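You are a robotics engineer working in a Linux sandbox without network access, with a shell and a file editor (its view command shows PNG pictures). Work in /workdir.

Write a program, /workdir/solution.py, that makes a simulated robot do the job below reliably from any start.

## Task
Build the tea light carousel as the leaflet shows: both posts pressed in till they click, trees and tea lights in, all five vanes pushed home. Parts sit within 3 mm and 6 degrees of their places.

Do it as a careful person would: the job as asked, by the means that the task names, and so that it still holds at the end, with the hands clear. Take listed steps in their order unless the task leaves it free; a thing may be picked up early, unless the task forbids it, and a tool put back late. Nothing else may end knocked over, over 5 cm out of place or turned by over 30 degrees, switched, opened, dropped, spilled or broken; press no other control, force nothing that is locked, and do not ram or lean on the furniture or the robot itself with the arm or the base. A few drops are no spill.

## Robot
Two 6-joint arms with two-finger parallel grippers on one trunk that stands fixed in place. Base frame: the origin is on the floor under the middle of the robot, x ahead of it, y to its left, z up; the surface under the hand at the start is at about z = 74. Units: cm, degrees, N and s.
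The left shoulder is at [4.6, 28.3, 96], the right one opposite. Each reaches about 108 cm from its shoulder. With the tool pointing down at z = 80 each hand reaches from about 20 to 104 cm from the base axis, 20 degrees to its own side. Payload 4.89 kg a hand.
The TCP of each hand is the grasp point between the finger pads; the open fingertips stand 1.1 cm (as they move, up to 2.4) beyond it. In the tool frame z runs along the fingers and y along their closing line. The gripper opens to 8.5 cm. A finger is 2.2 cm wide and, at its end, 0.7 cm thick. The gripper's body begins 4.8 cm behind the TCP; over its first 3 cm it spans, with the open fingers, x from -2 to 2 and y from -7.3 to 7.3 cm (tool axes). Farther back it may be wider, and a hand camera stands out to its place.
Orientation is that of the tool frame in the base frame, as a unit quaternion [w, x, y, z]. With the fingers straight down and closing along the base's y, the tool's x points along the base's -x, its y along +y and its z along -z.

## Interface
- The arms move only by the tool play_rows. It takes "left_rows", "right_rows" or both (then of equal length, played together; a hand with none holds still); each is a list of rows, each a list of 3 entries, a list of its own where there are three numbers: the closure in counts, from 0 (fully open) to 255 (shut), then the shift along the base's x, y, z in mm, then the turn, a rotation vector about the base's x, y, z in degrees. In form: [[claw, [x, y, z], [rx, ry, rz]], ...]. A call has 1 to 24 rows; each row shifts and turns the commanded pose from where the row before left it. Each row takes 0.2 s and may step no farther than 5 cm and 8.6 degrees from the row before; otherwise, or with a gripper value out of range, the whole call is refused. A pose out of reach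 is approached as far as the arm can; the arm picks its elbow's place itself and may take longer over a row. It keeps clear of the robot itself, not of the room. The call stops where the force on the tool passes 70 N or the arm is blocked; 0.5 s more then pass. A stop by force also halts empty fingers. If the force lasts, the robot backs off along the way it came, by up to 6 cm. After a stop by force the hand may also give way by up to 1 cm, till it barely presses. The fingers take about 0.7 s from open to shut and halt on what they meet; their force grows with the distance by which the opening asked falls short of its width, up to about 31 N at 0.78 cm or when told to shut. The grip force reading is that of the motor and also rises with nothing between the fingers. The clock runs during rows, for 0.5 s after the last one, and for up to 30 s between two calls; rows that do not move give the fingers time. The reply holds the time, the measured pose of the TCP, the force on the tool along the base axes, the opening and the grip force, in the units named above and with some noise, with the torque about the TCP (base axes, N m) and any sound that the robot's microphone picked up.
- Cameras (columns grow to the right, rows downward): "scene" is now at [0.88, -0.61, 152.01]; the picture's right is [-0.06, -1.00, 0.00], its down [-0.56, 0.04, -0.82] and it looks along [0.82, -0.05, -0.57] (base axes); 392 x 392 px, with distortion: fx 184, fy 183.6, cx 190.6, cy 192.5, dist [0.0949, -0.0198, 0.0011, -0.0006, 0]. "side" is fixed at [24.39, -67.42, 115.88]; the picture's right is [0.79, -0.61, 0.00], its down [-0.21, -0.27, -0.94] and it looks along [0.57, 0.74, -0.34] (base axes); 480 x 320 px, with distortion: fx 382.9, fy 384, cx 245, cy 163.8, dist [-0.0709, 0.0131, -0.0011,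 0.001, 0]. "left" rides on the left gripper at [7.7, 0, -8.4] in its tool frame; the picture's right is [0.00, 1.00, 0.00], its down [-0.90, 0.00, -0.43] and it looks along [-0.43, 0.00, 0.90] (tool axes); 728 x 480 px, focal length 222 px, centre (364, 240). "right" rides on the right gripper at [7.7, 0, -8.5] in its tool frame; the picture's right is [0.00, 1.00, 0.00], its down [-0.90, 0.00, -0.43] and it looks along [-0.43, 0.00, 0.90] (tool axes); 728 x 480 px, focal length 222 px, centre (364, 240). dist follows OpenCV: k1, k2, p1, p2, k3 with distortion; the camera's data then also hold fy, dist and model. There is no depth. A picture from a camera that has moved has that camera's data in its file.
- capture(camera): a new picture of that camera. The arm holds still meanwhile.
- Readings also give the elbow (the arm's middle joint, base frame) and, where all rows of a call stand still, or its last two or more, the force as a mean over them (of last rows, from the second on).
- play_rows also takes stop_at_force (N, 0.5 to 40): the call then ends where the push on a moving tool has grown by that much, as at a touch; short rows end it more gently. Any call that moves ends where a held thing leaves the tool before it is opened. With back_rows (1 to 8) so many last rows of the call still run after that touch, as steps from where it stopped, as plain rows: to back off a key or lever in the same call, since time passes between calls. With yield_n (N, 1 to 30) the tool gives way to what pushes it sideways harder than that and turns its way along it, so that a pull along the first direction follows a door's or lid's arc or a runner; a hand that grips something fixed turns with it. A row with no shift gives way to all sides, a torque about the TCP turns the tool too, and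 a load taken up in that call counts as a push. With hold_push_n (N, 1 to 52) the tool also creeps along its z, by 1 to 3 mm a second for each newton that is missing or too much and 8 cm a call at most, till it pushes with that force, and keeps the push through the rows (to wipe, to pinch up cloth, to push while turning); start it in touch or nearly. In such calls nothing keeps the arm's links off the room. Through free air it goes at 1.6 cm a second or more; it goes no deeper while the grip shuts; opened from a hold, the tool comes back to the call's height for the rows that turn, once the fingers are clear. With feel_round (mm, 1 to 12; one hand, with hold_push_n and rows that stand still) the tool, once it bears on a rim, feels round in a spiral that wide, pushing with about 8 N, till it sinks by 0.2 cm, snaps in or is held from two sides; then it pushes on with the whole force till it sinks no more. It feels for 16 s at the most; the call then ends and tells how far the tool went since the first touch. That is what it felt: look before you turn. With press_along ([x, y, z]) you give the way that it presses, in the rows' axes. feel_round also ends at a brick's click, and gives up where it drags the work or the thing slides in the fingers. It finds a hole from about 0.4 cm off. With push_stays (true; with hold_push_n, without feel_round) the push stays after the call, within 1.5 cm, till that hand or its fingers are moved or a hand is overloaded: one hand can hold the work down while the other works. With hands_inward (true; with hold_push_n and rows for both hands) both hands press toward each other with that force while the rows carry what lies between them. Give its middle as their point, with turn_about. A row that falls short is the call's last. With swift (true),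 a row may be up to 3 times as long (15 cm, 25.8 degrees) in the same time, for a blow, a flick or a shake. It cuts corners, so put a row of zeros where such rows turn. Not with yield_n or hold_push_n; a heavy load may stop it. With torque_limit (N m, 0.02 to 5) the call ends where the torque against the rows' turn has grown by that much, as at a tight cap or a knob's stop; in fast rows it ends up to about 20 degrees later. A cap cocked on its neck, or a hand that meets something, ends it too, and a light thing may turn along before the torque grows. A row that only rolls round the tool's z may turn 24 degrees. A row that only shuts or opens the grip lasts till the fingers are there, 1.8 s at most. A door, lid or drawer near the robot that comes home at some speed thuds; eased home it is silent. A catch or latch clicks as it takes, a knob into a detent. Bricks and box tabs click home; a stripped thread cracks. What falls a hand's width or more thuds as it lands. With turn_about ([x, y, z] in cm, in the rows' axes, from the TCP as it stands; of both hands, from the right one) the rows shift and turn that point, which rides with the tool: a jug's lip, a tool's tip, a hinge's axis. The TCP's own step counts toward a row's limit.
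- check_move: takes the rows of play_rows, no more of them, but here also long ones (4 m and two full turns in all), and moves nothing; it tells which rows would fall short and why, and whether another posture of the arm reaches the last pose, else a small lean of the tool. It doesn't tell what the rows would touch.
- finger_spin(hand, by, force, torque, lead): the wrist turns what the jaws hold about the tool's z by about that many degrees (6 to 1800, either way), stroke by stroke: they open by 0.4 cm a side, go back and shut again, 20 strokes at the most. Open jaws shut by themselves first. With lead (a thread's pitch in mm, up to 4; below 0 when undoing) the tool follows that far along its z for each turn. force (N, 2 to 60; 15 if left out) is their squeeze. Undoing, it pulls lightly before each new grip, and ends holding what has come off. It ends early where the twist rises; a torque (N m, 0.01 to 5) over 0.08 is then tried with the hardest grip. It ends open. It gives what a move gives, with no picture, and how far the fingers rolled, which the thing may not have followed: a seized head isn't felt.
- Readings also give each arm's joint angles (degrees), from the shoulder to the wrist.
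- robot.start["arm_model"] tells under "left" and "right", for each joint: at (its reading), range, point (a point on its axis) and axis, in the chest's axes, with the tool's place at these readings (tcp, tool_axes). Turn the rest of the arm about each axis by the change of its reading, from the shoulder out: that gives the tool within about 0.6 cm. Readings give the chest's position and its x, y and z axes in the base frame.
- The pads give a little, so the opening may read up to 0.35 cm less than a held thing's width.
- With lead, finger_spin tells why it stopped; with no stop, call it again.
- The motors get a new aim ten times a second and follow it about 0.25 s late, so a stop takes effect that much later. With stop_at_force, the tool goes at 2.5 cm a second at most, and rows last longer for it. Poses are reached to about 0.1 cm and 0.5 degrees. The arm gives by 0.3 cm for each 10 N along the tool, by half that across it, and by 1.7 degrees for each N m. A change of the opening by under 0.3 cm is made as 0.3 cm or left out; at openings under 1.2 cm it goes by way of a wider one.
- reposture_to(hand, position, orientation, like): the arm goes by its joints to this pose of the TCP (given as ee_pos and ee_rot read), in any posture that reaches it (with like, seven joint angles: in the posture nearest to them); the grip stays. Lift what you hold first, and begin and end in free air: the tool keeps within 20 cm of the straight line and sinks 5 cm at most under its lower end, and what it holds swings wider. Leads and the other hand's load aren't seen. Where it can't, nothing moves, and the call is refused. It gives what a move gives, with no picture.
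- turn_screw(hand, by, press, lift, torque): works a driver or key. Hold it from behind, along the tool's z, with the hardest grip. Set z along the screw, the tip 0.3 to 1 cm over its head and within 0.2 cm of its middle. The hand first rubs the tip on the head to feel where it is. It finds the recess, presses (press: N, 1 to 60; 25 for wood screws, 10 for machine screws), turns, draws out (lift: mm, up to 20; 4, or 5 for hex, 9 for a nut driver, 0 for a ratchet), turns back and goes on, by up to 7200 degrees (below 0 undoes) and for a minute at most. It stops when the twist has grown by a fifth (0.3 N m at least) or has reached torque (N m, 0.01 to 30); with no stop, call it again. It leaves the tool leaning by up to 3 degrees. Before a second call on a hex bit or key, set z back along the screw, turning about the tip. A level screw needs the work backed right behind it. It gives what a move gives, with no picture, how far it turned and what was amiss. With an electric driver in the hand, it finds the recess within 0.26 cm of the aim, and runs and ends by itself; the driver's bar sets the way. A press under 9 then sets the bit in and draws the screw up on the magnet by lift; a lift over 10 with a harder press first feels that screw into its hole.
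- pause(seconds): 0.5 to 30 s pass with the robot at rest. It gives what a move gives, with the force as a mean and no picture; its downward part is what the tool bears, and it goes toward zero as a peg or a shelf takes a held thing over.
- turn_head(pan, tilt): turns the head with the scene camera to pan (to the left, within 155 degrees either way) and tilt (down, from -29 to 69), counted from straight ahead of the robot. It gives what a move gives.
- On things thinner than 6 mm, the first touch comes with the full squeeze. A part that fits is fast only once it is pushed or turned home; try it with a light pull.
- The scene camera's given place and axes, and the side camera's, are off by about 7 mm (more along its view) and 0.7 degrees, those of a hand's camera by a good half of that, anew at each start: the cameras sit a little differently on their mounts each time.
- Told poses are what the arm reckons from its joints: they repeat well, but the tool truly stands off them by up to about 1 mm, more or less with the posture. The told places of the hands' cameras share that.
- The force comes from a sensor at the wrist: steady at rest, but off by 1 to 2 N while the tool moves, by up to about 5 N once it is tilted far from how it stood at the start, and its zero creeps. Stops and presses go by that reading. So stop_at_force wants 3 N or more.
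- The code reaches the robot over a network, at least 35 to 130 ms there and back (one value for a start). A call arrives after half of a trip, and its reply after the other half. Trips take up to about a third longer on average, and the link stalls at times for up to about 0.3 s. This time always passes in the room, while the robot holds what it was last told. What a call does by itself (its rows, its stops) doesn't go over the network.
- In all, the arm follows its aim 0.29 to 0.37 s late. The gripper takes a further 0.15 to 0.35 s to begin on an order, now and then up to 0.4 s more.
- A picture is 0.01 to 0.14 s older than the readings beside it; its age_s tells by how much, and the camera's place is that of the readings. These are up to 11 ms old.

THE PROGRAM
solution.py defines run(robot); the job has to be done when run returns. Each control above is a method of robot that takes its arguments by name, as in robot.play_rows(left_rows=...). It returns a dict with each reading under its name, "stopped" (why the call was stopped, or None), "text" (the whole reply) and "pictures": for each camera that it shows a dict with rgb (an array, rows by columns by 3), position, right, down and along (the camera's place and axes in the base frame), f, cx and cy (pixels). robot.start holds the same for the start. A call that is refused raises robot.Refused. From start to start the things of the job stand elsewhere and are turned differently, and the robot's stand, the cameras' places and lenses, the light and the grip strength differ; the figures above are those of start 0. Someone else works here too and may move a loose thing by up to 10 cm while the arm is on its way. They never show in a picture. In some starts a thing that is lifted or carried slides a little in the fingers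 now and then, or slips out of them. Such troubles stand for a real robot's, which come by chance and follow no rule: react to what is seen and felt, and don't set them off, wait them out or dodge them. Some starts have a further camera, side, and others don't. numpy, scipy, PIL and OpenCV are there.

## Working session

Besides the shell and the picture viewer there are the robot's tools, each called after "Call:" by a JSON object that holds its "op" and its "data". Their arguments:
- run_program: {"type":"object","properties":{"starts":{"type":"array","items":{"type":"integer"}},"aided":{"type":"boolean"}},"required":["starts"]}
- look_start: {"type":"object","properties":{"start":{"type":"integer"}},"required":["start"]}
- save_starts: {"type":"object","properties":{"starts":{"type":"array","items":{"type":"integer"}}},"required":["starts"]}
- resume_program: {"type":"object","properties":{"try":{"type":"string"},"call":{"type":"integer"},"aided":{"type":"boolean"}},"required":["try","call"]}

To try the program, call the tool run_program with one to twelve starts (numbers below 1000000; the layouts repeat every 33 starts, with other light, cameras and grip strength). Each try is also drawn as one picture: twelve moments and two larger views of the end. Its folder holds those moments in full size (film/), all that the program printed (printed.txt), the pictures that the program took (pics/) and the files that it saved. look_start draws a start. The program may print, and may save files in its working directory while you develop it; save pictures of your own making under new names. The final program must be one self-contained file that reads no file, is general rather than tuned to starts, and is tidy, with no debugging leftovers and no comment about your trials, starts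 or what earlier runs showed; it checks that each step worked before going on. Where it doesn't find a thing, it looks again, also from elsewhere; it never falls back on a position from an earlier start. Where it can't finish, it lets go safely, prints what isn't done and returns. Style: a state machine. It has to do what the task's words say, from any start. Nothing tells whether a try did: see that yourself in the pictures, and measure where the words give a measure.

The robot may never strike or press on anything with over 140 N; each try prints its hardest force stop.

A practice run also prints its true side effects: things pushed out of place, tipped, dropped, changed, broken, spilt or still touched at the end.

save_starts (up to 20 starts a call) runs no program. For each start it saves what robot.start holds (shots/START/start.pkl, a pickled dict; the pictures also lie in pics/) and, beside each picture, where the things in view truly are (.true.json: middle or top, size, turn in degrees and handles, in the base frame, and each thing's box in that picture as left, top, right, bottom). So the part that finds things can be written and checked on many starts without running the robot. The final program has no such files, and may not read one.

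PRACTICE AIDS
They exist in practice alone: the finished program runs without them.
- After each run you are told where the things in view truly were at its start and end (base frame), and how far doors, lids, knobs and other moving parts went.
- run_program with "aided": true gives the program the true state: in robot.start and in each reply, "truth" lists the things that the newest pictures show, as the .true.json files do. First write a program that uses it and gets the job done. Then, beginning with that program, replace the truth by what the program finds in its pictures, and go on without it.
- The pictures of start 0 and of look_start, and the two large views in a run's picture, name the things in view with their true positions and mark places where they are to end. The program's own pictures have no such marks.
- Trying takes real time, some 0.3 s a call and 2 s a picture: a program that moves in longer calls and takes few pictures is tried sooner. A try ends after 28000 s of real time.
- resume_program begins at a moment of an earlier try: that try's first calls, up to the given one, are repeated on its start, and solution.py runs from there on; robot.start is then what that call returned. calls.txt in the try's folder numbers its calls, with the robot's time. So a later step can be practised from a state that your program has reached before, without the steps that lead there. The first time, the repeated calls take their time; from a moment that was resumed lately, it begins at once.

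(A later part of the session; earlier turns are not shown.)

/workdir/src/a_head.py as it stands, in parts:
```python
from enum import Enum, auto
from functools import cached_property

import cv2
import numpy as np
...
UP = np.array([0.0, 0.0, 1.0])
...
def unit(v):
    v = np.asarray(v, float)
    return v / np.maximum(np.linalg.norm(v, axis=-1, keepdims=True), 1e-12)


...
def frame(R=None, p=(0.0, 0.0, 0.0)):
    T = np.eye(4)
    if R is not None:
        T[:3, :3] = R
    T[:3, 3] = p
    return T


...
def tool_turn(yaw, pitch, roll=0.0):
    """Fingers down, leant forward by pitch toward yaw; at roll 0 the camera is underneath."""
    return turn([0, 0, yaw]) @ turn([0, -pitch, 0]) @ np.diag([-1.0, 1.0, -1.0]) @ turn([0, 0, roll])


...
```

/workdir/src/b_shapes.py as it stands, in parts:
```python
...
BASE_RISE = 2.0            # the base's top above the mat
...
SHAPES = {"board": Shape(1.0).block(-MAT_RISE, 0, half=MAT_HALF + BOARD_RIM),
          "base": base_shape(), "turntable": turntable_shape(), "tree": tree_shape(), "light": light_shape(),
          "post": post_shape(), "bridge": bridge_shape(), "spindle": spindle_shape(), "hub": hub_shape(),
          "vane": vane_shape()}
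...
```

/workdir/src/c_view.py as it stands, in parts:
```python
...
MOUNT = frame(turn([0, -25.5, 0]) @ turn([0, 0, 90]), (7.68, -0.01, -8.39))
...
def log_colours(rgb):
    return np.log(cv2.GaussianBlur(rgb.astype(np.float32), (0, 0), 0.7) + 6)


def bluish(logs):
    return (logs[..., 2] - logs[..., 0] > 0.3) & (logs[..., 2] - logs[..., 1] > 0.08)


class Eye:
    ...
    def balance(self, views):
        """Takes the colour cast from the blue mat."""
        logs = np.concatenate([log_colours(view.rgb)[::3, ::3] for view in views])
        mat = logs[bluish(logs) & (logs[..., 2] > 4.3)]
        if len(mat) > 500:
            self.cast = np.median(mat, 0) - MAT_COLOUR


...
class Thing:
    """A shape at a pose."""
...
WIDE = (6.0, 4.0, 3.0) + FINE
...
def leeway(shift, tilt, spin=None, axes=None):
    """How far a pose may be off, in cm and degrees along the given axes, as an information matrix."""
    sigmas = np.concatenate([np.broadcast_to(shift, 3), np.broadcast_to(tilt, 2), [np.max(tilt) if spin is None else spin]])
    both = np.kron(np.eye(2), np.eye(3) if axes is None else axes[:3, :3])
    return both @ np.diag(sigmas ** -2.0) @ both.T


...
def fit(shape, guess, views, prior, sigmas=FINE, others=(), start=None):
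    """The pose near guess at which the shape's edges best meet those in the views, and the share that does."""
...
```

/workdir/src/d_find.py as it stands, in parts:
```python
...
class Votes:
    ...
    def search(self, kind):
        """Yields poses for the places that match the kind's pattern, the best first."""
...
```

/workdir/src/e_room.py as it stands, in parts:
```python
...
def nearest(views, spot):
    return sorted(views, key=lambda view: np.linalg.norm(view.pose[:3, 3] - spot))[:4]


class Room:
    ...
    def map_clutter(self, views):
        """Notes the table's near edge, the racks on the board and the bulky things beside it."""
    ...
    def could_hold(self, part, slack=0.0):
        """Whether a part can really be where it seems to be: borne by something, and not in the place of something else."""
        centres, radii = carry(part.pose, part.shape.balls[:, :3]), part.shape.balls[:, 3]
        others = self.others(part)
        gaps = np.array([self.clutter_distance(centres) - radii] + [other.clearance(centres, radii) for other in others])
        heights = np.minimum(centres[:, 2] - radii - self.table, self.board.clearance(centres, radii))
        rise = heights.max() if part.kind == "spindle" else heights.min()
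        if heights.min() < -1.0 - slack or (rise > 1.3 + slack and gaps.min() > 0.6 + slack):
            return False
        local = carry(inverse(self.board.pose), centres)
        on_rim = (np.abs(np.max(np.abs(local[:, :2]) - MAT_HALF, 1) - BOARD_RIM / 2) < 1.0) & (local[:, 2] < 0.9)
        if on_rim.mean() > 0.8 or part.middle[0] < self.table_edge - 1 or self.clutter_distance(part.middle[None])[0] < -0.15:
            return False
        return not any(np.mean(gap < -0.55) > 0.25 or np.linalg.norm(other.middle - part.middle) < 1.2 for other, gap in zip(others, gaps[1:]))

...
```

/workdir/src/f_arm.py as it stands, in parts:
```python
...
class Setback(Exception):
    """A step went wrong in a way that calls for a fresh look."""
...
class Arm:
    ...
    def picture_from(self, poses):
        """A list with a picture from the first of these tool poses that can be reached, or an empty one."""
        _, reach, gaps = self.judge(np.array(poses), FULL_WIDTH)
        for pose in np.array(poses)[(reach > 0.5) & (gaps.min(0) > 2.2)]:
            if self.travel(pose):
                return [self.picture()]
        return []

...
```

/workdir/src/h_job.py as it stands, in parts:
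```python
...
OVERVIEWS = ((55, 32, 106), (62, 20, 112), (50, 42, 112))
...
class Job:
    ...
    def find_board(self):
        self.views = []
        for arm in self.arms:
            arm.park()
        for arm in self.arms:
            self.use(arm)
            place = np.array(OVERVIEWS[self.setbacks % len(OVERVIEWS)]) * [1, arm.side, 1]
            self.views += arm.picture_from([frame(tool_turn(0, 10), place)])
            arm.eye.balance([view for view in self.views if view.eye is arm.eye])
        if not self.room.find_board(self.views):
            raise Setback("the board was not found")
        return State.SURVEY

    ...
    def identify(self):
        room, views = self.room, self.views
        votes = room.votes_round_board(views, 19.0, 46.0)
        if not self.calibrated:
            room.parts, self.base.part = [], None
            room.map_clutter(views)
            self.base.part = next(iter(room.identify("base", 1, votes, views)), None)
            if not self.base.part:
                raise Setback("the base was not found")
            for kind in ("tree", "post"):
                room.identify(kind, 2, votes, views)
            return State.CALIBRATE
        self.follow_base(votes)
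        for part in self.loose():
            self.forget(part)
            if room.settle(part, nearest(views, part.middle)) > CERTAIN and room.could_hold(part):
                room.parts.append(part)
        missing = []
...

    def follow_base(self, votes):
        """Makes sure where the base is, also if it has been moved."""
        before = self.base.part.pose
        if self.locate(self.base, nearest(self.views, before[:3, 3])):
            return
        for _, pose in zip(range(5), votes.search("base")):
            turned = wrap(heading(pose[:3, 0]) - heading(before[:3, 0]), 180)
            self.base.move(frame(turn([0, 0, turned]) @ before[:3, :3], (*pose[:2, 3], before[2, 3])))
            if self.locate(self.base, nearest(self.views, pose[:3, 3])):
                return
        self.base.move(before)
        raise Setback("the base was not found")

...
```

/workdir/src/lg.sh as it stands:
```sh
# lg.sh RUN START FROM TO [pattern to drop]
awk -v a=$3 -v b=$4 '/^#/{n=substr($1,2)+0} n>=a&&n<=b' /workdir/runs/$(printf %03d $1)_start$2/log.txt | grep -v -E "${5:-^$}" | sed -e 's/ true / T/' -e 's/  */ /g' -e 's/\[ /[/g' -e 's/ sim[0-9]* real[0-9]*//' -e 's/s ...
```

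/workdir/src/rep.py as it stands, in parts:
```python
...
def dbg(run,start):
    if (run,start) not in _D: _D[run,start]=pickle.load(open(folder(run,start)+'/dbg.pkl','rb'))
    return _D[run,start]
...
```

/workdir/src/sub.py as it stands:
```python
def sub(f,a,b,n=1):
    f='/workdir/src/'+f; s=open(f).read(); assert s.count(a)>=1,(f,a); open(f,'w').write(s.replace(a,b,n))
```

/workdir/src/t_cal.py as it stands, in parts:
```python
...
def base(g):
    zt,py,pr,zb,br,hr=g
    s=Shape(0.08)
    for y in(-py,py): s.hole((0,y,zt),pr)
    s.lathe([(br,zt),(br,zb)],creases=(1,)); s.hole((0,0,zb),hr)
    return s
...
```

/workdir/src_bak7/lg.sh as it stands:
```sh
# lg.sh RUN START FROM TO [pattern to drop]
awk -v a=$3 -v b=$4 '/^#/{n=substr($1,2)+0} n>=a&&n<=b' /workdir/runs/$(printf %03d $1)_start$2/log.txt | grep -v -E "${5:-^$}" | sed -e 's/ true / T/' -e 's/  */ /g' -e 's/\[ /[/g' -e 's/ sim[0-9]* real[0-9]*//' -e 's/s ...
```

```bash
cd /workdir/src; bash lg.sh 45 7 0 70 '^zz' 150 | head -20; bash lg.sh 45 11 0 140 '^zz' 150 | grep -E 'base|SETB' | head; python3 - <<'E'
import cv2,glob,numpy as np
ims=[cv2.resize(cv2.imread(sorted(glob.glob('/workdir/runs/045_start%d/v*.png'%s))[i]),(546,360)) for s,i in ((7,6),(7,12),(11,6),(11,12))]
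cv2.imwrite('/workdir/v/o.png',np.vstack([np.hstack(ims[:2]),np.hstack(ims[2:])]))
E
```

```text
#0 FIND_BOARD #7 SURVEY #32 IDENTIFY  !!! SETBACK in IDENTIFY 1
#32 RECOVER #32 FIND_BOARD #38 SURVEY #63 IDENTIFY  f0 settle base v[63, 50, 61, 48] s0.40 [84.27 10.02 75.55] t6.4 y-0 d[0.07 -0.58 -0.15] r6.4 T[83.
 !!! SETBACK in IDENTIFY 2
#63 RECOVER #63 FIND_BOARD Traceback (most recent call last):
 File "solution.py", line 2295, in run
 n = j.setbacks; last = state; state = j.step(state)
 ~~~~~~^^^^^^^
 File "solution.py", line 1634, in step
 return getattr(self, state.name.lower())()
 ~~~~~~~~~~~~~~~~~~~~~~~~~~~~~~~~~^^
 File "solution.py", line 1804, in find_board
 arm.eye.balance([view for view in self.views if view.eye is arm.eye])
 ~~~~~~~~~~~~~~~^^^^^^^^^^^^^^^^^^^^^^^^^^^^^^^^^^^^^^^^^^^^^^^^^^^^^^
 File "solution.py", line 493, in balance
 logs = np.concatenate([log_colours(view.rgb)[::3, ::3] for view in views])
ValueError: need at least one array to concatenate

#0 FIND_BOARD #7 SURVEY #32 IDENTIFY  f0 settle base v[19, 32, 13, 26] s0.59 [83.91 5.38 75.59] t1.7 y-0 d[-0.29 0.18 -0.11] r1.8 T[83.9 5. 76.4] t0 y
 !!! SETBACK in IDENTIFY 1
#32 RECOVER #32 FIND_BOARD #38 SURVEY #63 IDENTIFY  f1 settle base v[63, 50, 48, 61] s0.55 [84.22 5.14 75.55] t4.0 y0 d[0.02 -0.06 -0.15] r4.0 T[83.9 
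 !!! SETBACK in IDENTIFY 2
#63 RECOVER #63 FIND_BOARD #69 SURVEY #94 IDENTIFY  f2 settle base v[81, 94, 88, 75] s0.51 [84.15 5.3 75.7 ] t2.7 y-1 d[0.15 0.1 -0.4 ] r2.8 T[83.9 5.
 !!! SETBACK in IDENTIFY 3
#94 RECOVER #94 FIND_BOARD #100 SURVEY #125 IDENTIFY  f3 settle base v[112, 125, 106, 119] s0.60 [83.86 5.39 75.65] t1.2 y-0 d[-0.14 0.19 -0.45] r1.2 
```

View /workdir/v/o.png

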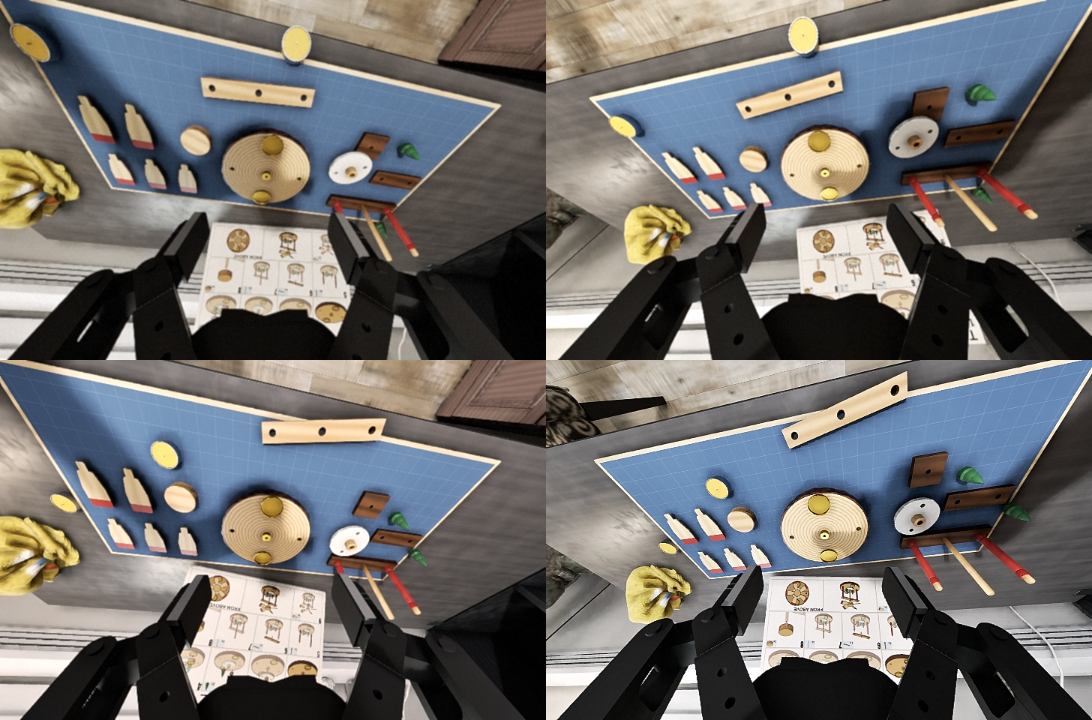

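```bash
cd /workdir/src; python3 - <<'E'
from sub import sub
sub('e_room.py','if heights.min() < -1.0 - slack or (rise','if np.min(centres[:, 2] - radii) < self.table - 1.0 or (rise')
sub('h_job.py','''            room.parts, self.base.part = [], None
            room.map_clutter(views)
            self.base.part = next(iter(room.identify("base", 1, votes, views)), None)
            if not self.base.part:
                raise Setback("the base was not found")
''','''            room.map_clutter(views)
            self.base.part = Thing("base", self.spot_base(votes))
            room.parts = [self.base.part]
''')
sub('h_job.py','''    def follow_base(self, votes):
''','''    def spot_base(self, votes):
        """The base's rough pose: the one among the places of its colours that shows the most of its edges."""
        fits = [fit(SHAPES["base"], pose, nearest(self.views, pose[:3, 3]), leeway(0.7, 0.03, 4.0), WIDE)
                for pose in islice(votes.search("base"), 3)]
        pose, support = max(fits, key=lambda result: result[1], default=(None, 0.0))
        if support < 0.15:
            raise Setback("the base was not found")
        return frame(pose[:3, :3], (*pose[:2, 3], self.room.mat + BASE_RISE))

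    def follow_base(self, votes):
''')
sub('h_job.py','for _, pose in zip(range(5), votes.search("base")):','for pose in islice(votes.search("base"), 5):')
sub('a_head.py','from functools import cached_property\n','from functools import cached_property\nfrom itertools import islice\n')
sub('h_job.py','''            place = np.array(OVERVIEWS[self.setbacks % len(OVERVIEWS)]) * [1, arm.side, 1]
            self.views += arm.picture_from([frame(tool_turn(0, 10), place)])
            arm.eye.balance([view for view in self.views if view.eye is arm.eye])
''','''            places = np.roll(OVERVIEWS, -self.setbacks, 0) * [1, arm.side, 1]
            views = arm.picture_from([frame(tool_turn(0, 10), place) for place in places])
            arm.eye.balance(views)
            self.views += views
''')
sub('c_view.py','''        logs = np.concatenate([log_colours(view.rgb)[::3, ::3] for view in views])
        mat = logs[bluish(logs) & (logs[..., 2] > 4.3)]
''','''        logs = np.array([log_colours(view.rgb)[::3, ::3] for view in views]).reshape(-1, 3)
        mat = logs[bluish(logs) & (logs[:, 2] > 4.3)]
''')
E
bash lg.sh 45 8 85 220 '^zz' 150 | grep -E 'fit tree|best turnt|STOP|plan|SETB|SLIP' | sed -e 's/ v\[[0-9, ]*\]//' -e 's/ d\[.*\] r[0-9.]*//' | head -62
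```

```text
 #88 l 16 [82.98, 0.21, 82.32] [-2.2, -0.1, 1.1] w 2.04 STOP5
 #89 l 15 [82.97, 0.21, 82.32] [-2.2, 0.0, 1.3] w 2.04 STOP4
 #94 l 16 [83.18, 0.15, 81.42] [-2.0, 0.2, 1.0] w 2.04 STOP11
#101 CHOOSE  plan left tree [83.33 21.13 76.85] -> [83.94 -2.88 77.83] cost 1.6 pitch 30
 f46 best turntable s0.81 [83.89 0.02 78.46] t0.4 y92 T[83.9 0. 78.6] t0 y-87.0
#110 PICK  f48 fit tree s0.79 [83.14 21.16 77.28] t0.3 y-76 T[83.2 21.2 77.5] t0 y-126.0
 f49 fit tree s0.71 [83.16 21.26 77.37] t0.2 y-76 T[83.2 21.2 77.5] t0 y-126.0
 f50 fit tree s0.78 [83.11 21.2 79.84] t0.6 y-76 T[83.2 21.2 80. ] t0 y-126.0
#116 TRANSPORT #117 ALIGN  f51 fit tree s0.82 [83.86 -2.84 82.1 ] t0.7 y-88 T[83.9 -2.8 82.3] t0 y-138.0
 f52 best turntable s0.78 [83.84 0.06 78.44] t0.3 y92 T[83.9 0. 78.6] t0 y-87.0
 #121 l 15 [83.78, -2.09, 81.88] [-1.3, 0.7, 1.1] w 2.2 STOP7
 f53 best turntable s0.79 [83.85 -0.13 78.49] t6.8 y92 T[83.9 -0.1 78.7] t7 y-87.0
#123 ALIGN  f54 fit tree s0.84 [83.9 -2.8 82.04] t0.5 y-88 T[83.9 -2.7 82.2] t1 y-138.0
 f55 best turntable s0.78 [83.9 0.01 78.45] t0.3 y92 T[83.9 0. 78.6] t0 y-88.0
 #127 l 15 [83.72, -1.97, 81.89] [-1.2, 0.4, 2.1] w 2.2 STOP7
 f56 best turntable s0.78 [83.88 -0.12 78.5 ] t7.2 y91 T[83.9 -0.2 78.7] t7 y-88.0
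#129 ALIGN  f57 fit tree s0.83 [83.91 -2.82 82.07] t0.2 y-89 T[83.9 -2.7 82.3] t1 y-138.0
 f58 best turntable s0.78 [83.89 0.01 78.45] t0.3 y91 T[83.9 -0.1 78.6] t0 y-88.0
 #133 l 15 [83.8, -2.17, 81.9] [-1.1, 1.0, 1.9] w 2.2 STOP7
 f59 best turntable s0.79 [83.88 -0.12 78.49] t7.2 y91 T[83.9 -0.1 78.7] t7 y-88.0
#135 ALIGN  f60 fit tree s0.83 [83.9 -2.86 82.04] t0.3 y-89 T[83.9 -2.8 82.2] t1 y-138.0
 f61 best turntable s0.78 [83.88 0.01 78.45] t0.3 y91 T[83.9 -0.1 78.6] t0 y-88.0
 #139 l 15 [83.88, -2.0, 81.88] [-1.2, 0.5, 2.2] w 2.2 STOP7
 f62 best turntable s0.78 [83.9 -0.13 78.51] t7.4 y91 T[83.9 -0.2 78.7] t7 y-88.0
#141 ALIGN  f63 fit tree s0.84 [83.89 -2.78 82.07] t0.5 y-89 T[83.9 -2.7 82.3] t1 y-138.0
 f64 best turntable s0.78 [83.9 0.01 78.45] t0.3 y91 T[83.9 0. 78.6] t0 y-88.0
 #145 l 15 [83.68, -1.98, 81.93] [-1.3, 0.9, 1.4] w 2.2 STOP7
 f65 best turntable s0.78 [83.88 -0.12 78.51] t7.4 y91 T[83.9 -0.2 78.7] t7 y-88.0
#147 ALIGN  f66 fit tree s0.83 [83.91 -2.82 82.05] t0.3 y-89 T[83.9 -2.7 82.3] t1 y-138.0
 f67 best turntable s0.77 [83.9 0. 78.45] t0.3 y91 T[83.9 0. 78.6] t0 y-88.0
 #151 l 15 [83.88, -2.12, 81.89] [-1.3, 0.9, 1.9] w 2.2 STOP7
 f68 best turntable s0.79 [83.89 -0.12 78.5 ] t7.5 y91 T[83.9 -0.2 78.7] t7 y-88.0
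#153 ALIGN  f69 fit tree s0.83 [83.9 -2.87 82.01] t0.2 y-89 T[83.9 -2.8 82.2] t1 y-138.0
 f70 best turntable s0.78 [83.87 0.02 78.45] t0.3 y91 T[83.9 0. 78.6] t0 y-88.0
 #157 l 15 [83.64, -2.09, 81.86] [-1.5, 1.0, 2.2] w 2.2 STOP7
 f71 best turntable s0.77 [83.87 -0.14 78.51] t7.4 y91 T[83.9 -0.2 78.7] t7 y-88.0
#159 ALIGN  f72 fit tree s0.82 [83.83 -2.84 82.08] t0.2 y-89 T[83.9 -2.7 82.3] t1 y-138.0
 f73 best turntable s0.78 [83.89 0.01 78.45] t0.3 y91 T[83.9 0. 78.6] t0 y-88.0
 #163 l 15 [83.84, -1.86, 81.93] [-1.5, 1.0, 1.7] w 2.2 STOP7
 f74 best turntable s0.79 [83.9 -0.11 78.51] t7.3 y91 T[83.9 -0.1 78.7] t7 y-88.0
#165 ALIGN  f75 fit tree s0.83 [83.84 -2.81 82.07] t0.2 y-89 T[83.9 -2.7 82.3] t1 y-138.0
 f76 best turntable s0.78 [83.88 0. 78.45] t0.3 y91 T[83.9 0. 78.6] t0 y-88.0
 #169 l 15 [83.62, -1.91, 81.9] [-1.3, 1.0, 1.4] w 2.2 STOP7
 f77 best turntable s0.77 [83.86 -0.15 78.52] t7.5 y91 T[83.9 -0.2 78.7] t7 y-88.0
#171 ALIGN  f78 fit tree s0.83 [83.91 -2.86 82.05] t0.2 y-89 T[83.9 -2.8 82.2] t1 y-138.0
 f79 best turntable s0.78 [83.9 0.01 78.45] t0.3 y91 T[83.9 0. 78.6] t0 y-88.0
 #175 l 15 [83.96, -2.26, 81.81] [-1.5, 0.7, 1.6] w 2.2 STOP7
 f80 best turntable s0.77 [83.88 -0.07 78.49] t5.6 y91 T[83.9 -0.1 78.7] t5 y-88.0
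#177 ALIGN  f81 fit tree s0.82 [83.89 -2.82 82.15] t0.4 y-88 T[83.9 -2.7 82.3] t1 y-138.0
 f82 best turntable s0.79 [83.88 0.05 78.45] t0.3 y92 T[83.9 0. 78.6] t0 y-88.0
 #181 l 15 [83.69, -2.25, 81.84] [-1.6, 1.0, 1.5] w 2.2 STOP7
 f83 best turntable s0.78 [83.84 -0.12 78.52] t7.5 y92 T[83.9 -0.1 78.7] t7 y-87.0
#183 ALIGN  f84 fit tree s0.82 [83.86 -2.8 82.08] t0.4 y-88 T[83.9 -2.7 82.3] t1 y-138.0
 f85 best turntable s0.78 [83.89 0.03 78.45] t0.3 y92 T[83.9 0. 78.6] t0 y-87.0
 #187 l 15 [83.79, -1.82, 81.94] [-0.9, 0.4, 1.8] w 2.2 STOP7
 f86 best turntable s0.79 [83.89 -0.13 78.49] t6.7 y92 T[83.9 -0.1 78.7] t6 y-87.0
#189 ALIGN  f87 fit tree s0.81 [83.85 -2.81 82.06] t0.3 y-88 T[83.9 -2.7 82.3] t1 y-138.0
 f88 best turntable s0.78 [83.88 0.04 78.45] t0.3 y92 T[83.9 0. 78.6] t0 y-87.0
 #193 l 15 [83.86, -2.28, 81.24] [-1.5, 0.7, 1.4] w 2.2 STOP12
 f89 best turntable s0.78 [83.89 -0.07 78.47] t4.9 y91 T[83.9 -0.1 78.7] t4 y-88.0
 f91 best turntable+1 s0.77 [83.91 0.03 78.47] t0.2 y91 T[83.9 0. 78.6] t0 y-88.0
 f92 fit tree s0.74 [83.96 -2.85 80.43] t0.3 y91 T[84. -2.9 80.5] t0 y-138.0
```

```bash
cd /workdir/src; cat > t_nudge.py <<'E'
import re,glob,sys,numpy as np
np.set_printoptions(suppress=True,precision=2)
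kind=sys.argv[1]; out=[]
def nums(s): return np.array([float(x) for x in re.findall(r'-?\d+\.?\d*',s)])
for d in sorted(glob.glob('/workdir/runs/0*_start*/log.txt')):
    if int(d.split('/')[3][:3])<int(sys.argv[2]): continue
    cur=None
    for l in open(d):
        m=re.match(r'\s+plan (\w+) (\w+) \[.*?\] -> \[(.*?)\].*pitch (\d+)',l)
        if m: cur=dict(kind=m[2],goal=nums(m[3]),n=0,hand=m[1],pitch=m[4]); 
        if not cur or cur['kind']!=kind: continue
        m=re.search(r'best base\S* v\[.*?\] s\S+ \[(.*?)\]',l)
        if m: cur['base']=nums(m[1])
        m=re.match(r'\s+target \[(.*?)\]',l)
        if m: cur['t']=nums(m[1]); cur['n']+=1; cur['p']=None
        m=re.match(r'\s+#\d+ [lr] \d+ \[(.*?)\]',l)
        if m and 't' in cur and cur.get('ins'): cur['p']=nums(m[1])
        if re.match(r'#\d+ INSERT',l): cur['ins']=1
        elif re.match(r'#\d+ (RELEASE|PRESS)',l) and cur.get('ins') and 'base' in cur and cur['p'] is not None:
            off=(cur['p']-cur['t'])[:2]; rad=(cur['goal']-cur['base'])[:2]; rad=rad/max(np.linalg.norm(rad),1e-6); fw=(cur['goal']-cur['t'])[:2]; fw/=np.linalg.norm(fw)
            out.append('%s %s p%s n%d rad%.2f fw%.2f sd%.2f'%(d.split('/')[3].replace('_start','/')[1:],cur['hand'][0],cur['pitch'],cur['n'],off@rad,off@fw,np.cross(np.r_[fw,0],np.r_[off,0])[2])); cur=None
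        elif l[0]=='#': cur['ins']=0
print(' | '.join(out))
E
python3 t_nudge.py tree 30; bash lg.sh 45 8 200 220 '^zz' 170 | tail -12
```

```text
36/0 l p30 n2 rad0.18 fw0.16 sd-0.09 | 36/0 l p30 n1 rad-0.05 fw0.05 sd0.04 | 36/1 r p54 n3 rad0.14 fw-0.16 sd-0.04 | 36/1 l p30 n2 rad-0.05 fw0.05 sd0.03 | 36/1 l p30 n4 rad0.08 fw-0.06 sd0.09 | 36/1 l p30 n1 rad-0.08 fw0.07 sd-0.04 | 36/22 l p30 n1 rad0.06 fw0.07 sd-0.00 | 36/22 l p30 n1 rad-0.03 fw0.05 sd0.06 | 36/23 l p54 n1 rad0.05 fw-0.05 sd0.06 | 36/23 l p15 n1 rad0.12 fw0.12 sd0.02 | 36/5 l p30 n2 rad0.19 fw0.19 sd-0.01 | 36/5 l p30 n1 rad0.03 fw-0.03 sd0.01 | 36/99 l p30 n2 rad0.15 fw0.16 sd-0.01 | 36/99 l p30 n1 rad-0.00 fw0.01 sd0.03 | 44/0 l p30 n3 rad0.13 fw0.14 sd-0.03 | 44/0 l p30 n1 rad0.00 fw0.01 sd0.06 | 44/1 r p54 n1 rad0.11 fw-0.11 sd-0.00 | 44/1 l p30 n1 rad0.05 fw-0.05 sd0.01 | 44/22 l p30 n1 rad0.06 fw0.06 sd-0.02 | 44/22 l p30 n1 rad0.05 fw-0.05 sd0.02 | 44/23 l p54 n6 rad0.01 fw0.00 sd-0.10 | 44/23 l p30 n1 rad0.03 fw0.03 sd-0.01 | 44/5 l p30 n3 rad0.18 fw0.20 sd0.01 | 44/5 l p30 n1 rad0.05 fw-0.05 sd0.02 | 44/9 l p30 n3 rad0.11 fw0.12 sd0.05 | 44/9 l p30 n1 rad0.04 fw-0.03 sd0.04 | 45/1 r p54 n2 rad0.18 fw-0.18 sd0.03 | 45/1 l p30 n13 rad-0.35 fw0.35 sd-0.04 | 45/10 l p45 n1 rad-0.09 fw0.09 sd-0.03 | 45/10 r p30 n1 rad0.04 fw-0.02 sd-0.04 | 45/11 l p30 n3 rad0.14 fw0.14 sd0.02 | 45/11 l p30 n1 rad0.02 fw-0.02 sd0.02 | 45/22 l p30 n1 rad0.01 fw0.03 sd0.04 | 45/22 l p30 n1 rad-0.01 fw0.01 sd0.02 | 45/8 l p30 n13 rad0.31 fw0.32 sd0.03
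#201 AIM  f94 best base v[203, 205] s0.84 [83.84 0.04 76.21] t0.7 y-1 d[-0.06 -0.02 -0.05] r0.2 T[83.9 0. 76.4] t0 y-90.0
 f95 best turntable+1 v[203, 205] s0.78 [83.84 0.04 78.46] t0.3 y91 d[-0.02 0.03 0.04] r0.5 T[83.9 0. 78.6] t0 y-88.0
#205 FIND  f96 settle tree v[208, 210] s0.79 [94.86 35.55 77.32] t1.0 y96 d[-0.2 0.29 0.15] r4.4 T[94.9 35.5 77.5] t0 y58.0
#210 PICK  f97 fit tree v[213] s0.81 [94.81 35.49 77.27] t0.5 y96 d[-0.05 -0.06 -0.05] r0.6 T[94.9 35.5 77.5] t0 y58.0
 f98 fit tree v[208, 210, 213] s0.77 [94.81 35.55 77.34] t0.7 y96 d[-0.04 0. 0.02] r0.4 T[94.9 35.5 77.5] t0 y58.0
 f99 fit tree v[217] s0.78 [94.66 35.46 79.81] t1.3 y96 d[-0.02 -0.13 0.02] r0.8 T[94.7 35.4 80. ] t2 y57.0
#217 TRANSPORT  !!! SETBACK in TRANSPORT 1
#217 RECOVER #217 TRANSPORT  !!! SETBACK in TRANSPORT 2
#217 RECOVER #217 TRANSPORT  !!! SETBACK in TRANSPORT 3
#217 RECOVER #217 TRANSPORT  !!! SETBACK in TRANSPORT 4
#217 RECOVER #217 TRANSPORT  !!! SETBACK in TRANSPORT 5
#217 RECOVER #217 TRANSPORT  !!! SETBACK in TRANSPORT 6
```

```bash
cd /workdir/src; for k in turntable light post bridge spindle hub; do echo $k; python3 t_nudge.py $k 30 | tr '|' '\n' | awk '{n++; if ($4!="n1") printf "%s %s %s %s %s %s; ", $1,$2,$3,$4,$6,$7; else {sub("fw","",$6); s+=$6; k++}} END {print "\n   first-try", k, "of", n, "mean fw", s/k}'; done; cat > t_a.py <<'E'
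exec(open('/workdir/src/rep.py').read())
import collections
R=collections.defaultdict(list)
for run,start in [(44,s) for s in (0,1,5,9,22,23)]+[(45,s) for s in (1,8,10,11,22)]:
    seen={}
    for f in dbg(run,start)['fits']:
        if f['state']!='ALIGN' or f['support']<0.6: continue
        k,P=f['members'][0]; T=Thing(k,f['pose']@P); c=[t for t in f['truth'] if k in t['name'].split()[-1]]
        if not c: continue
        t=min(c,key=lambda t:np.linalg.norm(T.middle-t['centre'])); e=T.middle-t['centre']; tool=f['views'][0][2]; fw=unit(np.cross(tool[:3,1],UP)); fw*=np.sign(fw@(T.middle-(tool@MOUNT)[:3,3]))
        if np.linalg.norm(e)<1: seen.setdefault((k,f['tag'],round(t['centre'][1]/3)),[]).append(e@fw)
    for (k,tag,_),v in seen.items(): R[k,tag].append(np.mean(v))
for k,v in R.items(): print(k,len(v),'%.3f +- %.3f'%(np.mean(v),np.std(v)))
E
python3 t_a.py
```

```text
turntable
36/99 l p30 n2 fw0.09 sd-0.06; 44/1 l p30 n24 fw0.02 sd-0.06; 44/23 l p30 n3 fw0.13 sd-0.00; 45/8 l p30 n3 fw0.12 sd-0.04; 
   first-try 14 of 18 mean fw 0.035
light
44/9 r p30 n7 fw0.06 sd-0.04; 45/10 r p30 n2 fw-0.10 sd-0.03; 
   first-try 31 of 33 mean fw 0.0119355
post
45/1 l p45 n3 fw0.09 sd0.00; 45/11 l p45 n3 fw0.14 sd-0.01; 
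   first-try 28 of 30 mean fw 0.00821429
bridge
36/0 l p30 n6 fw0.16 sd0.03; 36/23 l p30 n2 fw0.14 sd0.02; 44/23 l p30 n3 fw0.15 sd0.01; 
   first-try 11 of 14 mean fw 0.0318182
spindle
36/23 l p55 n2 fw0.12 sd-0.03; 36/99 l p55 n2 fw0.08 sd-0.09; 45/1 l p55 n2 fw-0.13 sd-0.08; 
   first-try 8 of 11 mean fw -0.0175
hub
31/33 r p30 n10 fw-0.05 sd-0.01; 36/23 l p30 n10 fw-0.01 sd-0.03; 44/23 l p30 n3 fw0.14 sd-0.03; 
   first-try 10 of 13 mean fw 0.006
('turntable', 'fit') 11 0.014 +- 0.044
('turntable', 'best') 11 -0.028 +- 0.052
('base', 'best') 11 -0.007 +- 0.033
('tree', 'fit') 23 0.021 +- 0.093
('light', 'fit') 9 -0.000 +- 0.088
('post', 'fit') 18 0.007 +- 0.076
('bridge', 'fit') 8 -0.033 +- 0.067
('spindle', 'fit') 7 -0.041 +- 0.116
('hub', 'fit') 7 0.008 +- 0.079
('vane', 'fit') 12 -0.033 +- 0.062
('hub', 'best') 7 -0.015 +- 0.037
('light', 'best') 1 0.784 +- 0.000
('vane', 'best') 1 -0.028 +- 0.000
```

```bash
cd /workdir/src; wc -l *.py | tail -40; ls /workdir | head -50; cat mk.sh; cat lg.sh
```

```text
    13 t_a.py
    27 t_al.py
    11 t_b.py
    29 t_cal.py
    27 t_cal2.py
     9 t_cal3.py
    42 t_col.py
    17 t_find.py
    42 t_geo.py
    17 t_hub2.py
    30 t_ik.py
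    12 t_ik2.py
    18 t_lay.py
    23 t_nudge.py
    18 t_out.py
    15 t_pf.py
    63 t_plan.py
    13 t_push.py
    15 t_rad.py
     7 t_reach.py
    13 t_short.py
     8 t_sup.py
    21 t_survey.py
    15 t_tilt.py
     7 t_vane.py
    14 t_vane2.py
     7 t_x.py
    19 x2.py
    29 x3.py
    27 x4.py
    33 x5.py
    10 x6.py
    15 x7.py
    33 x8.py
    16 x9.py
    42 x_lib.py
    50 x_lib2.py
   133 x_lib3.py
    93 z_debug.py
  3599 total
__pycache__
pics
runs
shots
solution.py
src
src_bak7
start0
v
cd /workdir/src; cat {a_head,b_shapes,c_view,d_find,e_room,f_arm,g_plan,h_job}.py > ../solution.py
if [ "$1" != final ]; then cat z_debug.py >> ../solution.py; [ -n "$1" ] && sed -i "s/^RESUME = None/RESUME = ('$1', $2)/" ../solution.py; fi
python3 -m py_compile ../solution.py && wc -l ../solution.py
# lg.sh RUN START FROM TO [pattern to drop]
awk -v a=$3 -v b=$4 '/^#/{n=substr($1,2)+0} n>=a&&n<=b' /workdir/runs/$(printf %03d $1)_start$2/log.txt | grep -v -E "${5:-^$}" | sed -e 's/ true / T/' -e 's/  */ /g' -e 's/\[ /[/g' -e 's/ sim[0-9]* real[0-9]*//' -e 's/stopped in row \([0-9]*\).*/STOP\1/' | awk '/^#/{printf "%s ", $0; next}{print}' | cut -c1-${6:-170}
```

```bash
cd /workdir/src; cat a_head.py; cat e_room.py
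```

```text
from enum import Enum, auto
from functools import cached_property
from itertools import islice

import cv2
import numpy as np
from scipy import ndimage
from scipy.optimize import linear_sum_assignment
from scipy.spatial.transform import Rotation

UP = np.array([0.0, 0.0, 1.0])
HANDS = ("left", "right")


# --------------------------------------------------------------------------- geometry

def unit(v):
    v = np.asarray(v, float)
    return v / np.maximum(np.linalg.norm(v, axis=-1, keepdims=True), 1e-12)


def turn(rotvec_deg):
    """Rotation matrix of a rotation vector in degrees."""
    return cv2.Rodrigues(np.radians(np.asarray(rotvec_deg, float)))[0]


def turn_of(R):
    """Rotation vector, in degrees, of a rotation matrix."""
    return np.degrees(Rotation.from_matrix(R).as_rotvec())


def frame(R=None, p=(0.0, 0.0, 0.0)):
    T = np.eye(4)
    if R is not None:
        T[:3, :3] = R
    T[:3, 3] = p
    return T


def inverse(T):
    return np.linalg.inv(T)


def carry(T, points):
    return np.asarray(points, float) @ T[:3, :3].T + T[:3, 3]


def shifted(T, by):
    T = T.copy()
    T[..., :3, 3] += by
    return T


def apart(A, B):
    """Distance and angle between two poses."""
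    return np.linalg.norm(A[:3, 3] - B[:3, 3]), np.linalg.norm(turn_of(A[:3, :3] @ B[:3, :3].T))


def blend(A, B, share):
    R = turn(share * turn_of(B[:3, :3] @ A[:3, :3].T)) @ A[:3, :3]
    return frame(R, A[:3, 3] + share * (B[:3, 3] - A[:3, 3]))


def line(A, B, step, degrees=4.0):
    """Evenly spaced poses after A up to B."""
    distance, angle = apart(A, B)
    count = int(np.ceil(max(distance / step, angle / degrees, 1e-6)))
    return [blend(A, B, (i + 1) / count) for i in range(count)]


def yawed(deg, p=(0.0, 0.0, 0.0)):
    return frame(turn([0, 0, deg]), p)


def angle_between(a, b):
    return float(np.degrees(np.arccos(np.clip(unit(a) @ unit(b), -1, 1))))


def heading(v):
    return float(np.degrees(np.arctan2(v[1], v[0])))


def wrap(deg, period=360.0):
    return (deg + period / 2) % period - period / 2


def swing(a, b):
    """The shortest rotation that takes direction a to direction b."""
    axis = np.cross(unit(a), unit(b))
    if np.linalg.norm(axis) < 1e-9:
        axis = np.cross(a, [0.3, 0.5, 0.8])
    return turn(unit(axis) * angle_between(a, b))


def tool_turn(yaw, pitch, roll=0.0):
    """Fingers down, leant forward by pitch toward yaw; at roll 0 the camera is underneath."""
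    return turn([0, 0, yaw]) @ turn([0, -pitch, 0]) @ np.diag([-1.0, 1.0, -1.0]) @ turn([0, 0, roll])


# --------------------------------------------------------------------------- kinematics

class Kinematics:
    """Closed-form model of one arm in the posture family in which it starts.

    A posture is (swivel, shoulder, forearm, wrist pitch, wrist yaw, roll) in degrees.
    """

    def __init__(self, start, hand):
        model = start["arm_model"][hand]
        chest = frame(np.array(start["chest axes"]).T, start["chest position"])
        real = [i for i, axis in enumerate(model["axis"]) if np.any(axis)]
        points = carry(chest, np.array(model["point"])[real])
        axes = unit(np.array(model["axis"])[real] @ chest[:3, :3].T)
        tcp = carry(chest, model["tcp"])
        across = unit(axes[1] * [1, 1, 0])
        flat = points - np.outer(points @ across, across)
        wrist = points[4] + axes[4] * ((points[5] - points[4]) @ axes[4])
        self.shoulder = np.array([points[0, 0], points[0, 1], points[1, 2]])
        self.upper = np.linalg.norm(flat[2] - flat[1])
        self.fore = np.linalg.norm(flat[3] - flat[2])
        self.link = np.linalg.norm(wrist - across * (wrist @ across) - flat[3])
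        self.offset = (wrist - self.shoulder) @ across
        self.tool = np.linalg.norm(tcp - wrist)

    def solve(self, T):
        """Postures for tool poses T (..., 4, 4), and by how many cm each lies within reach."""
        z, x = T[..., :3, 2], T[..., :3, 0]
        wrist = T[..., :3, 3] - self.tool * z - self.shoulder
        rho = np.maximum(np.hypot(wrist[..., 0], wrist[..., 1]), 15.0)
        swivel = np.arctan2(wrist[..., 1], wrist[..., 0]) - np.arcsin(self.offset / rho)
        out = np.stack([np.cos(swivel), np.sin(swivel), 0 * swivel], -1)
        across = np.cross(UP, out)
        link = unit(np.cross(z, across))
        end = wrist - self.link * link
        r, h = np.sum(end * out, -1), end[..., 2]
        span = np.hypot(r, h)
        a, b = self.upper, self.fore
        rise = np.arctan2(h, r)
        upper = rise + np.arccos(np.clip((a * a + span ** 2 - b * b) / (2 * a * span), -1, 1))
        fore = rise - np.arccos(np.clip((b * b + span ** 2 - a * a) / (2 * b * span), -1, 1))
        pitch = np.arctan2(link[..., 2], np.sum(link * out, -1))
        lean = np.arcsin(np.clip(np.sum(z * across, -1), -1, 1))
        roll = np.arctan2(np.sum(np.cross(-link, x) * z, -1), np.sum(-link * x, -1))
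        q = np.degrees(np.stack([swivel, upper, fore, pitch, lean, roll], -1))
        bend, from_forearm = q[..., 3] - q[..., 2], q[..., 4] * np.sign(self.offset)
        limits = np.minimum.reduce([3 * (174.5 - np.abs(q[..., 5])), 54 + from_forearm, 72 - from_forearm, 155 - bend, bend + 55])
        return q, np.minimum.reduce([a + b - 0.1 - span, span - 32, limits / 4])

    def place(self, q):
        """Tool poses and the points (elbow, forearm end, wrist elbow, wrist) of postures q (..., 6)."""
        swivel, upper, fore, pitch, lean, roll = np.moveaxis(np.radians(q), -1, 0)[..., None]
        out = np.concatenate([np.cos(swivel), np.sin(swivel), 0 * swivel], -1)
        across = np.cross(UP, out)
        elbow = self.shoulder + self.upper * (np.cos(upper) * out + np.sin(upper) * UP)
        end = elbow + self.fore * (np.cos(fore) * out + np.sin(fore) * UP)
        link = np.cos(pitch) * out + np.sin(pitch) * UP
        corner = end + self.offset * across
        wrist = corner + self.link * link
        z = np.cos(lean) * np.cross(across, link) + np.sin(lean) * across
        x = -np.cos(roll) * link - np.sin(roll) * np.cross(z, link)
        T = np.zeros(np.shape(q)[:-1] + (4, 4))
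        T[..., :3, :] = np.stack([x, np.cross(z, x), z, wrist + self.tool * z], -1)
        T[..., 3, 3] = 1
        return T, np.stack([elbow, end, corner, wrist], -2)



# --------------------------------------------------------------------------- the room

TABLE_HEIGHT = 74.0
SIDE_ROOM = 68.0           # the arms stay within this distance of the board's middle, sideways
FAR = 4.0                  # gaps wider than this are all alike


def disc(radius):
    size = 2 * round(radius / Votes.STEP) + 1
    return cv2.getStructuringElement(cv2.MORPH_ELLIPSE, (size, size))


def tidied(mask, close, clear):
    """The mask with its gaps filled and its specks removed, up to the given radii."""
    mask = cv2.morphologyEx(mask.astype(np.uint8), cv2.MORPH_CLOSE, disc(close))
    return cv2.morphologyEx(mask, cv2.MORPH_OPEN, disc(clear)) > 0


def nearest(views, spot):
    return sorted(views, key=lambda view: np.linalg.norm(view.pose[:3, 3] - spot))[:4]


class Room:
    """Where the table, the board, the kit's parts and the clutter round them are."""

    def __init__(self):
        self.table, self.table_edge = TABLE_HEIGHT, 0.0
        self.board = None
        self.parts = []
        self.phantoms = []    # what a close look has shown to be no part
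        self.clutter, self.clutter_corner = np.full((1, 1, 1), np.inf), np.zeros(3)

    @property
    def mat(self):
        return self.table + MAT_RISE

    def others(self, *parts):
        return [part for part in self.parts if part not in parts]

    def find_board(self, views):
        """Looks for a blue rectangle of the mat's size; tells whether there is one."""
        votes = Votes(views, (35, -90, self.mat), (125, 90, self.mat + 0.1), within=80.0)
        labels, count = ndimage.label(tidied(votes.level(self.mat)[BLUE] > 0.45, 1.2, 0.8))
        for label in range(1, count + 1):
            corners = cv2.boxPoints(cv2.minAreaRect(np.argwhere(labels == label).astype(np.float32))) * Votes.STEP
            short, long = sorted((corners[1] - corners[0], corners[2] - corners[1]), key=np.linalg.norm)
            if np.all(np.abs(np.linalg.norm([short, long], axis=1) - 2 * MAT_HALF) < 4.0):
                self.board = Thing("board", yawed(wrap(heading(long) - 90, 180), votes.low + [*corners.mean(0), 0]))
                return True
        return False

    def votes_round_board(self, views, height, within):
        middle = self.board.pose[:3, 3]
        return Votes(views, middle - [28, 58, MAT_RISE], middle + [32, 58, height], within)

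    def map_clutter(self, views):
        """Notes the table's near edge, the racks on the board and the bulky things beside it."""
        votes = self.votes_round_board(views, 3.0, 75.0)
        shape = votes.seen.shape
        ground = votes.places(np.arange(votes.seen.size).reshape(shape)[..., 0])
        local = carry(inverse(self.board.pose), ground)[..., :2]
        on_board = np.all(np.abs(local) < MAT_HALF + BOARD_RIM, -1)
        before = (np.abs(local[..., 1]) < MAT_HALF[1]) & (local[..., 0] < 0) & ~on_board
        bare = votes.level(self.table)[DULL] > 0.6
        rows = np.flatnonzero(before.sum(1) > 50)
        rows = rows[(bare & before).sum(1)[rows] > 0.45 * before.sum(1)[rows]]
        self.table_edge = min(ground[rows, 0, 0].min(initial=np.inf), ground[on_board, 0].min()) - 0.5
        racks = tidied(votes.level(self.mat + RACK_RISE - 0.3)[BROWN] > 0.45, 1.2, 0.8) & on_board
        plain = np.maximum(*(votes.level(z)[[BLUE, DULL]].sum(0) for z in (self.table + 0.4, self.table + 2.4)))
        beside = ~on_board & (ground[..., 0] > self.table_edge + 8) & (votes.seen[..., 2] >= 3)
        heaps = tidied((plain < 0.25) & beside, 1.2, 2.8)
        heaps = ndimage.distance_transform_edt(ndimage.binary_fill_holes(heaps)) * Votes.STEP
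        tops = np.where(heaps > 0, self.table + 2 + 2.5 * heaps, np.where(racks, self.mat + RACK_RISE, 0))
        solid = votes.low[2] + Votes.STEP * np.arange(80) < tops[..., None]
        self.clutter = ndimage.distance_transform_edt(~solid, Votes.STEP).astype(np.float32) - Votes.STEP / 2
        self.clutter_corner = votes.low

    def clutter_distance(self, points):
        cells = np.moveaxis((points - self.clutter_corner) / Votes.STEP, -1, 0)
        return ndimage.map_coordinates(self.clutter, cells, order=1, mode="constant", cval=99.0)

    def gaps(self, points, radii, skip=()):
        """How far sets of balls with centres (..., n, 3) stay from each obstacle, as an array (obstacle, ...)."""
        ahead, above = self.table_edge - points[..., 0], points[..., 2] - self.table
        table = np.hypot(np.maximum(ahead, 0), np.maximum(above, 0)) + np.minimum(np.maximum(ahead, above), 0)
        gaps = [table - radii, self.clutter_distance(points) - radii]
        if self.board:
            gaps.append(SIDE_ROOM - np.abs(points[..., 1] - self.board.pose[1, 3]) - radii)
            gaps += [thing.clearance(points, radii, FAR) for thing in [self.board] + self.others(*skip)]
        return np.minimum([gap.min(-1) for gap in gaps], FAR)

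    def settle(self, part, views):
        """Fits a loose part to the views, and gives the share of its edges that are seen."""
        pose, support = settle(part.kind, part.pose, views, self.others(part))
        if part.kind == "spindle" and pose[2, 2] > 0.9 and pose[2, 3] < self.mat + 2.8:
            pose = shifted(pose, (self.mat - pose[2, 3]) * pose[:3, 2] / pose[2, 2])    # the rack hides its foot
        part.pose = pose
        return support

    def could_hold(self, part, slack=0.0):
        """Whether a part can really be where it seems to be: borne by something, and not in the place of something else."""
        centres, radii = carry(part.pose, part.shape.balls[:, :3]), part.shape.balls[:, 3]
        others = self.others(part)
        gaps = np.array([self.clutter_distance(centres) - radii] + [other.clearance(centres, radii) for other in others])
        heights = np.minimum(centres[:, 2] - radii - self.table, self.board.clearance(centres, radii))
        rise = heights.max() if part.kind == "spindle" else heights.min()
        if np.min(centres[:, 2] - radii) < self.table - 1.0 or (rise > 1.3 + slack and gaps.min() > 0.6 + slack):
            return False
        local = carry(inverse(self.board.pose), centres)
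        on_rim = (np.abs(np.max(np.abs(local[:, :2]) - MAT_HALF, 1) - BOARD_RIM / 2) < 1.0) & (local[:, 2] < 0.9)
        if on_rim.mean() > 0.8 or part.middle[0] < self.table_edge - 1 or self.clutter_distance(part.middle[None])[0] < -0.15:
            return False
        return not any(np.mean(gap < -0.55) > 0.25 or np.linalg.norm(other.middle - part.middle) < 1.2 for other, gap in zip(others, gaps[1:]))

    def identify(self, kind, count, votes, views):
        """Adds up to count parts of a kind, those that both colours and edges speak for, and gives them."""
        found, doubtful = [], []

        def accept(part):
            if len(found) < count and self.could_hold(part):
                found.append(part)
                self.parts.append(part)

        for pose in votes.search(kind):
            if len(found) == count or len(doubtful) > 14:
                break
            part = Thing(kind, pose)
            if self.could_hold(part, slack=1.5):
                middle = part.middle
                support = self.settle(part, nearest(views, middle)) * (np.linalg.norm(part.middle - middle) < 3.5)
                support *= 0.8 ** sum(other.kind == kind and np.linalg.norm(other.middle - middle) < 2.5 for other in self.phantoms)
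                if support > CERTAIN:
                    accept(part)
                else:
                    doubtful.append((support, part))
        for support, part in sorted(doubtful, key=lambda candidate: -candidate[0]):
            if support > RECOGNISED:
                accept(part)
        return found
```

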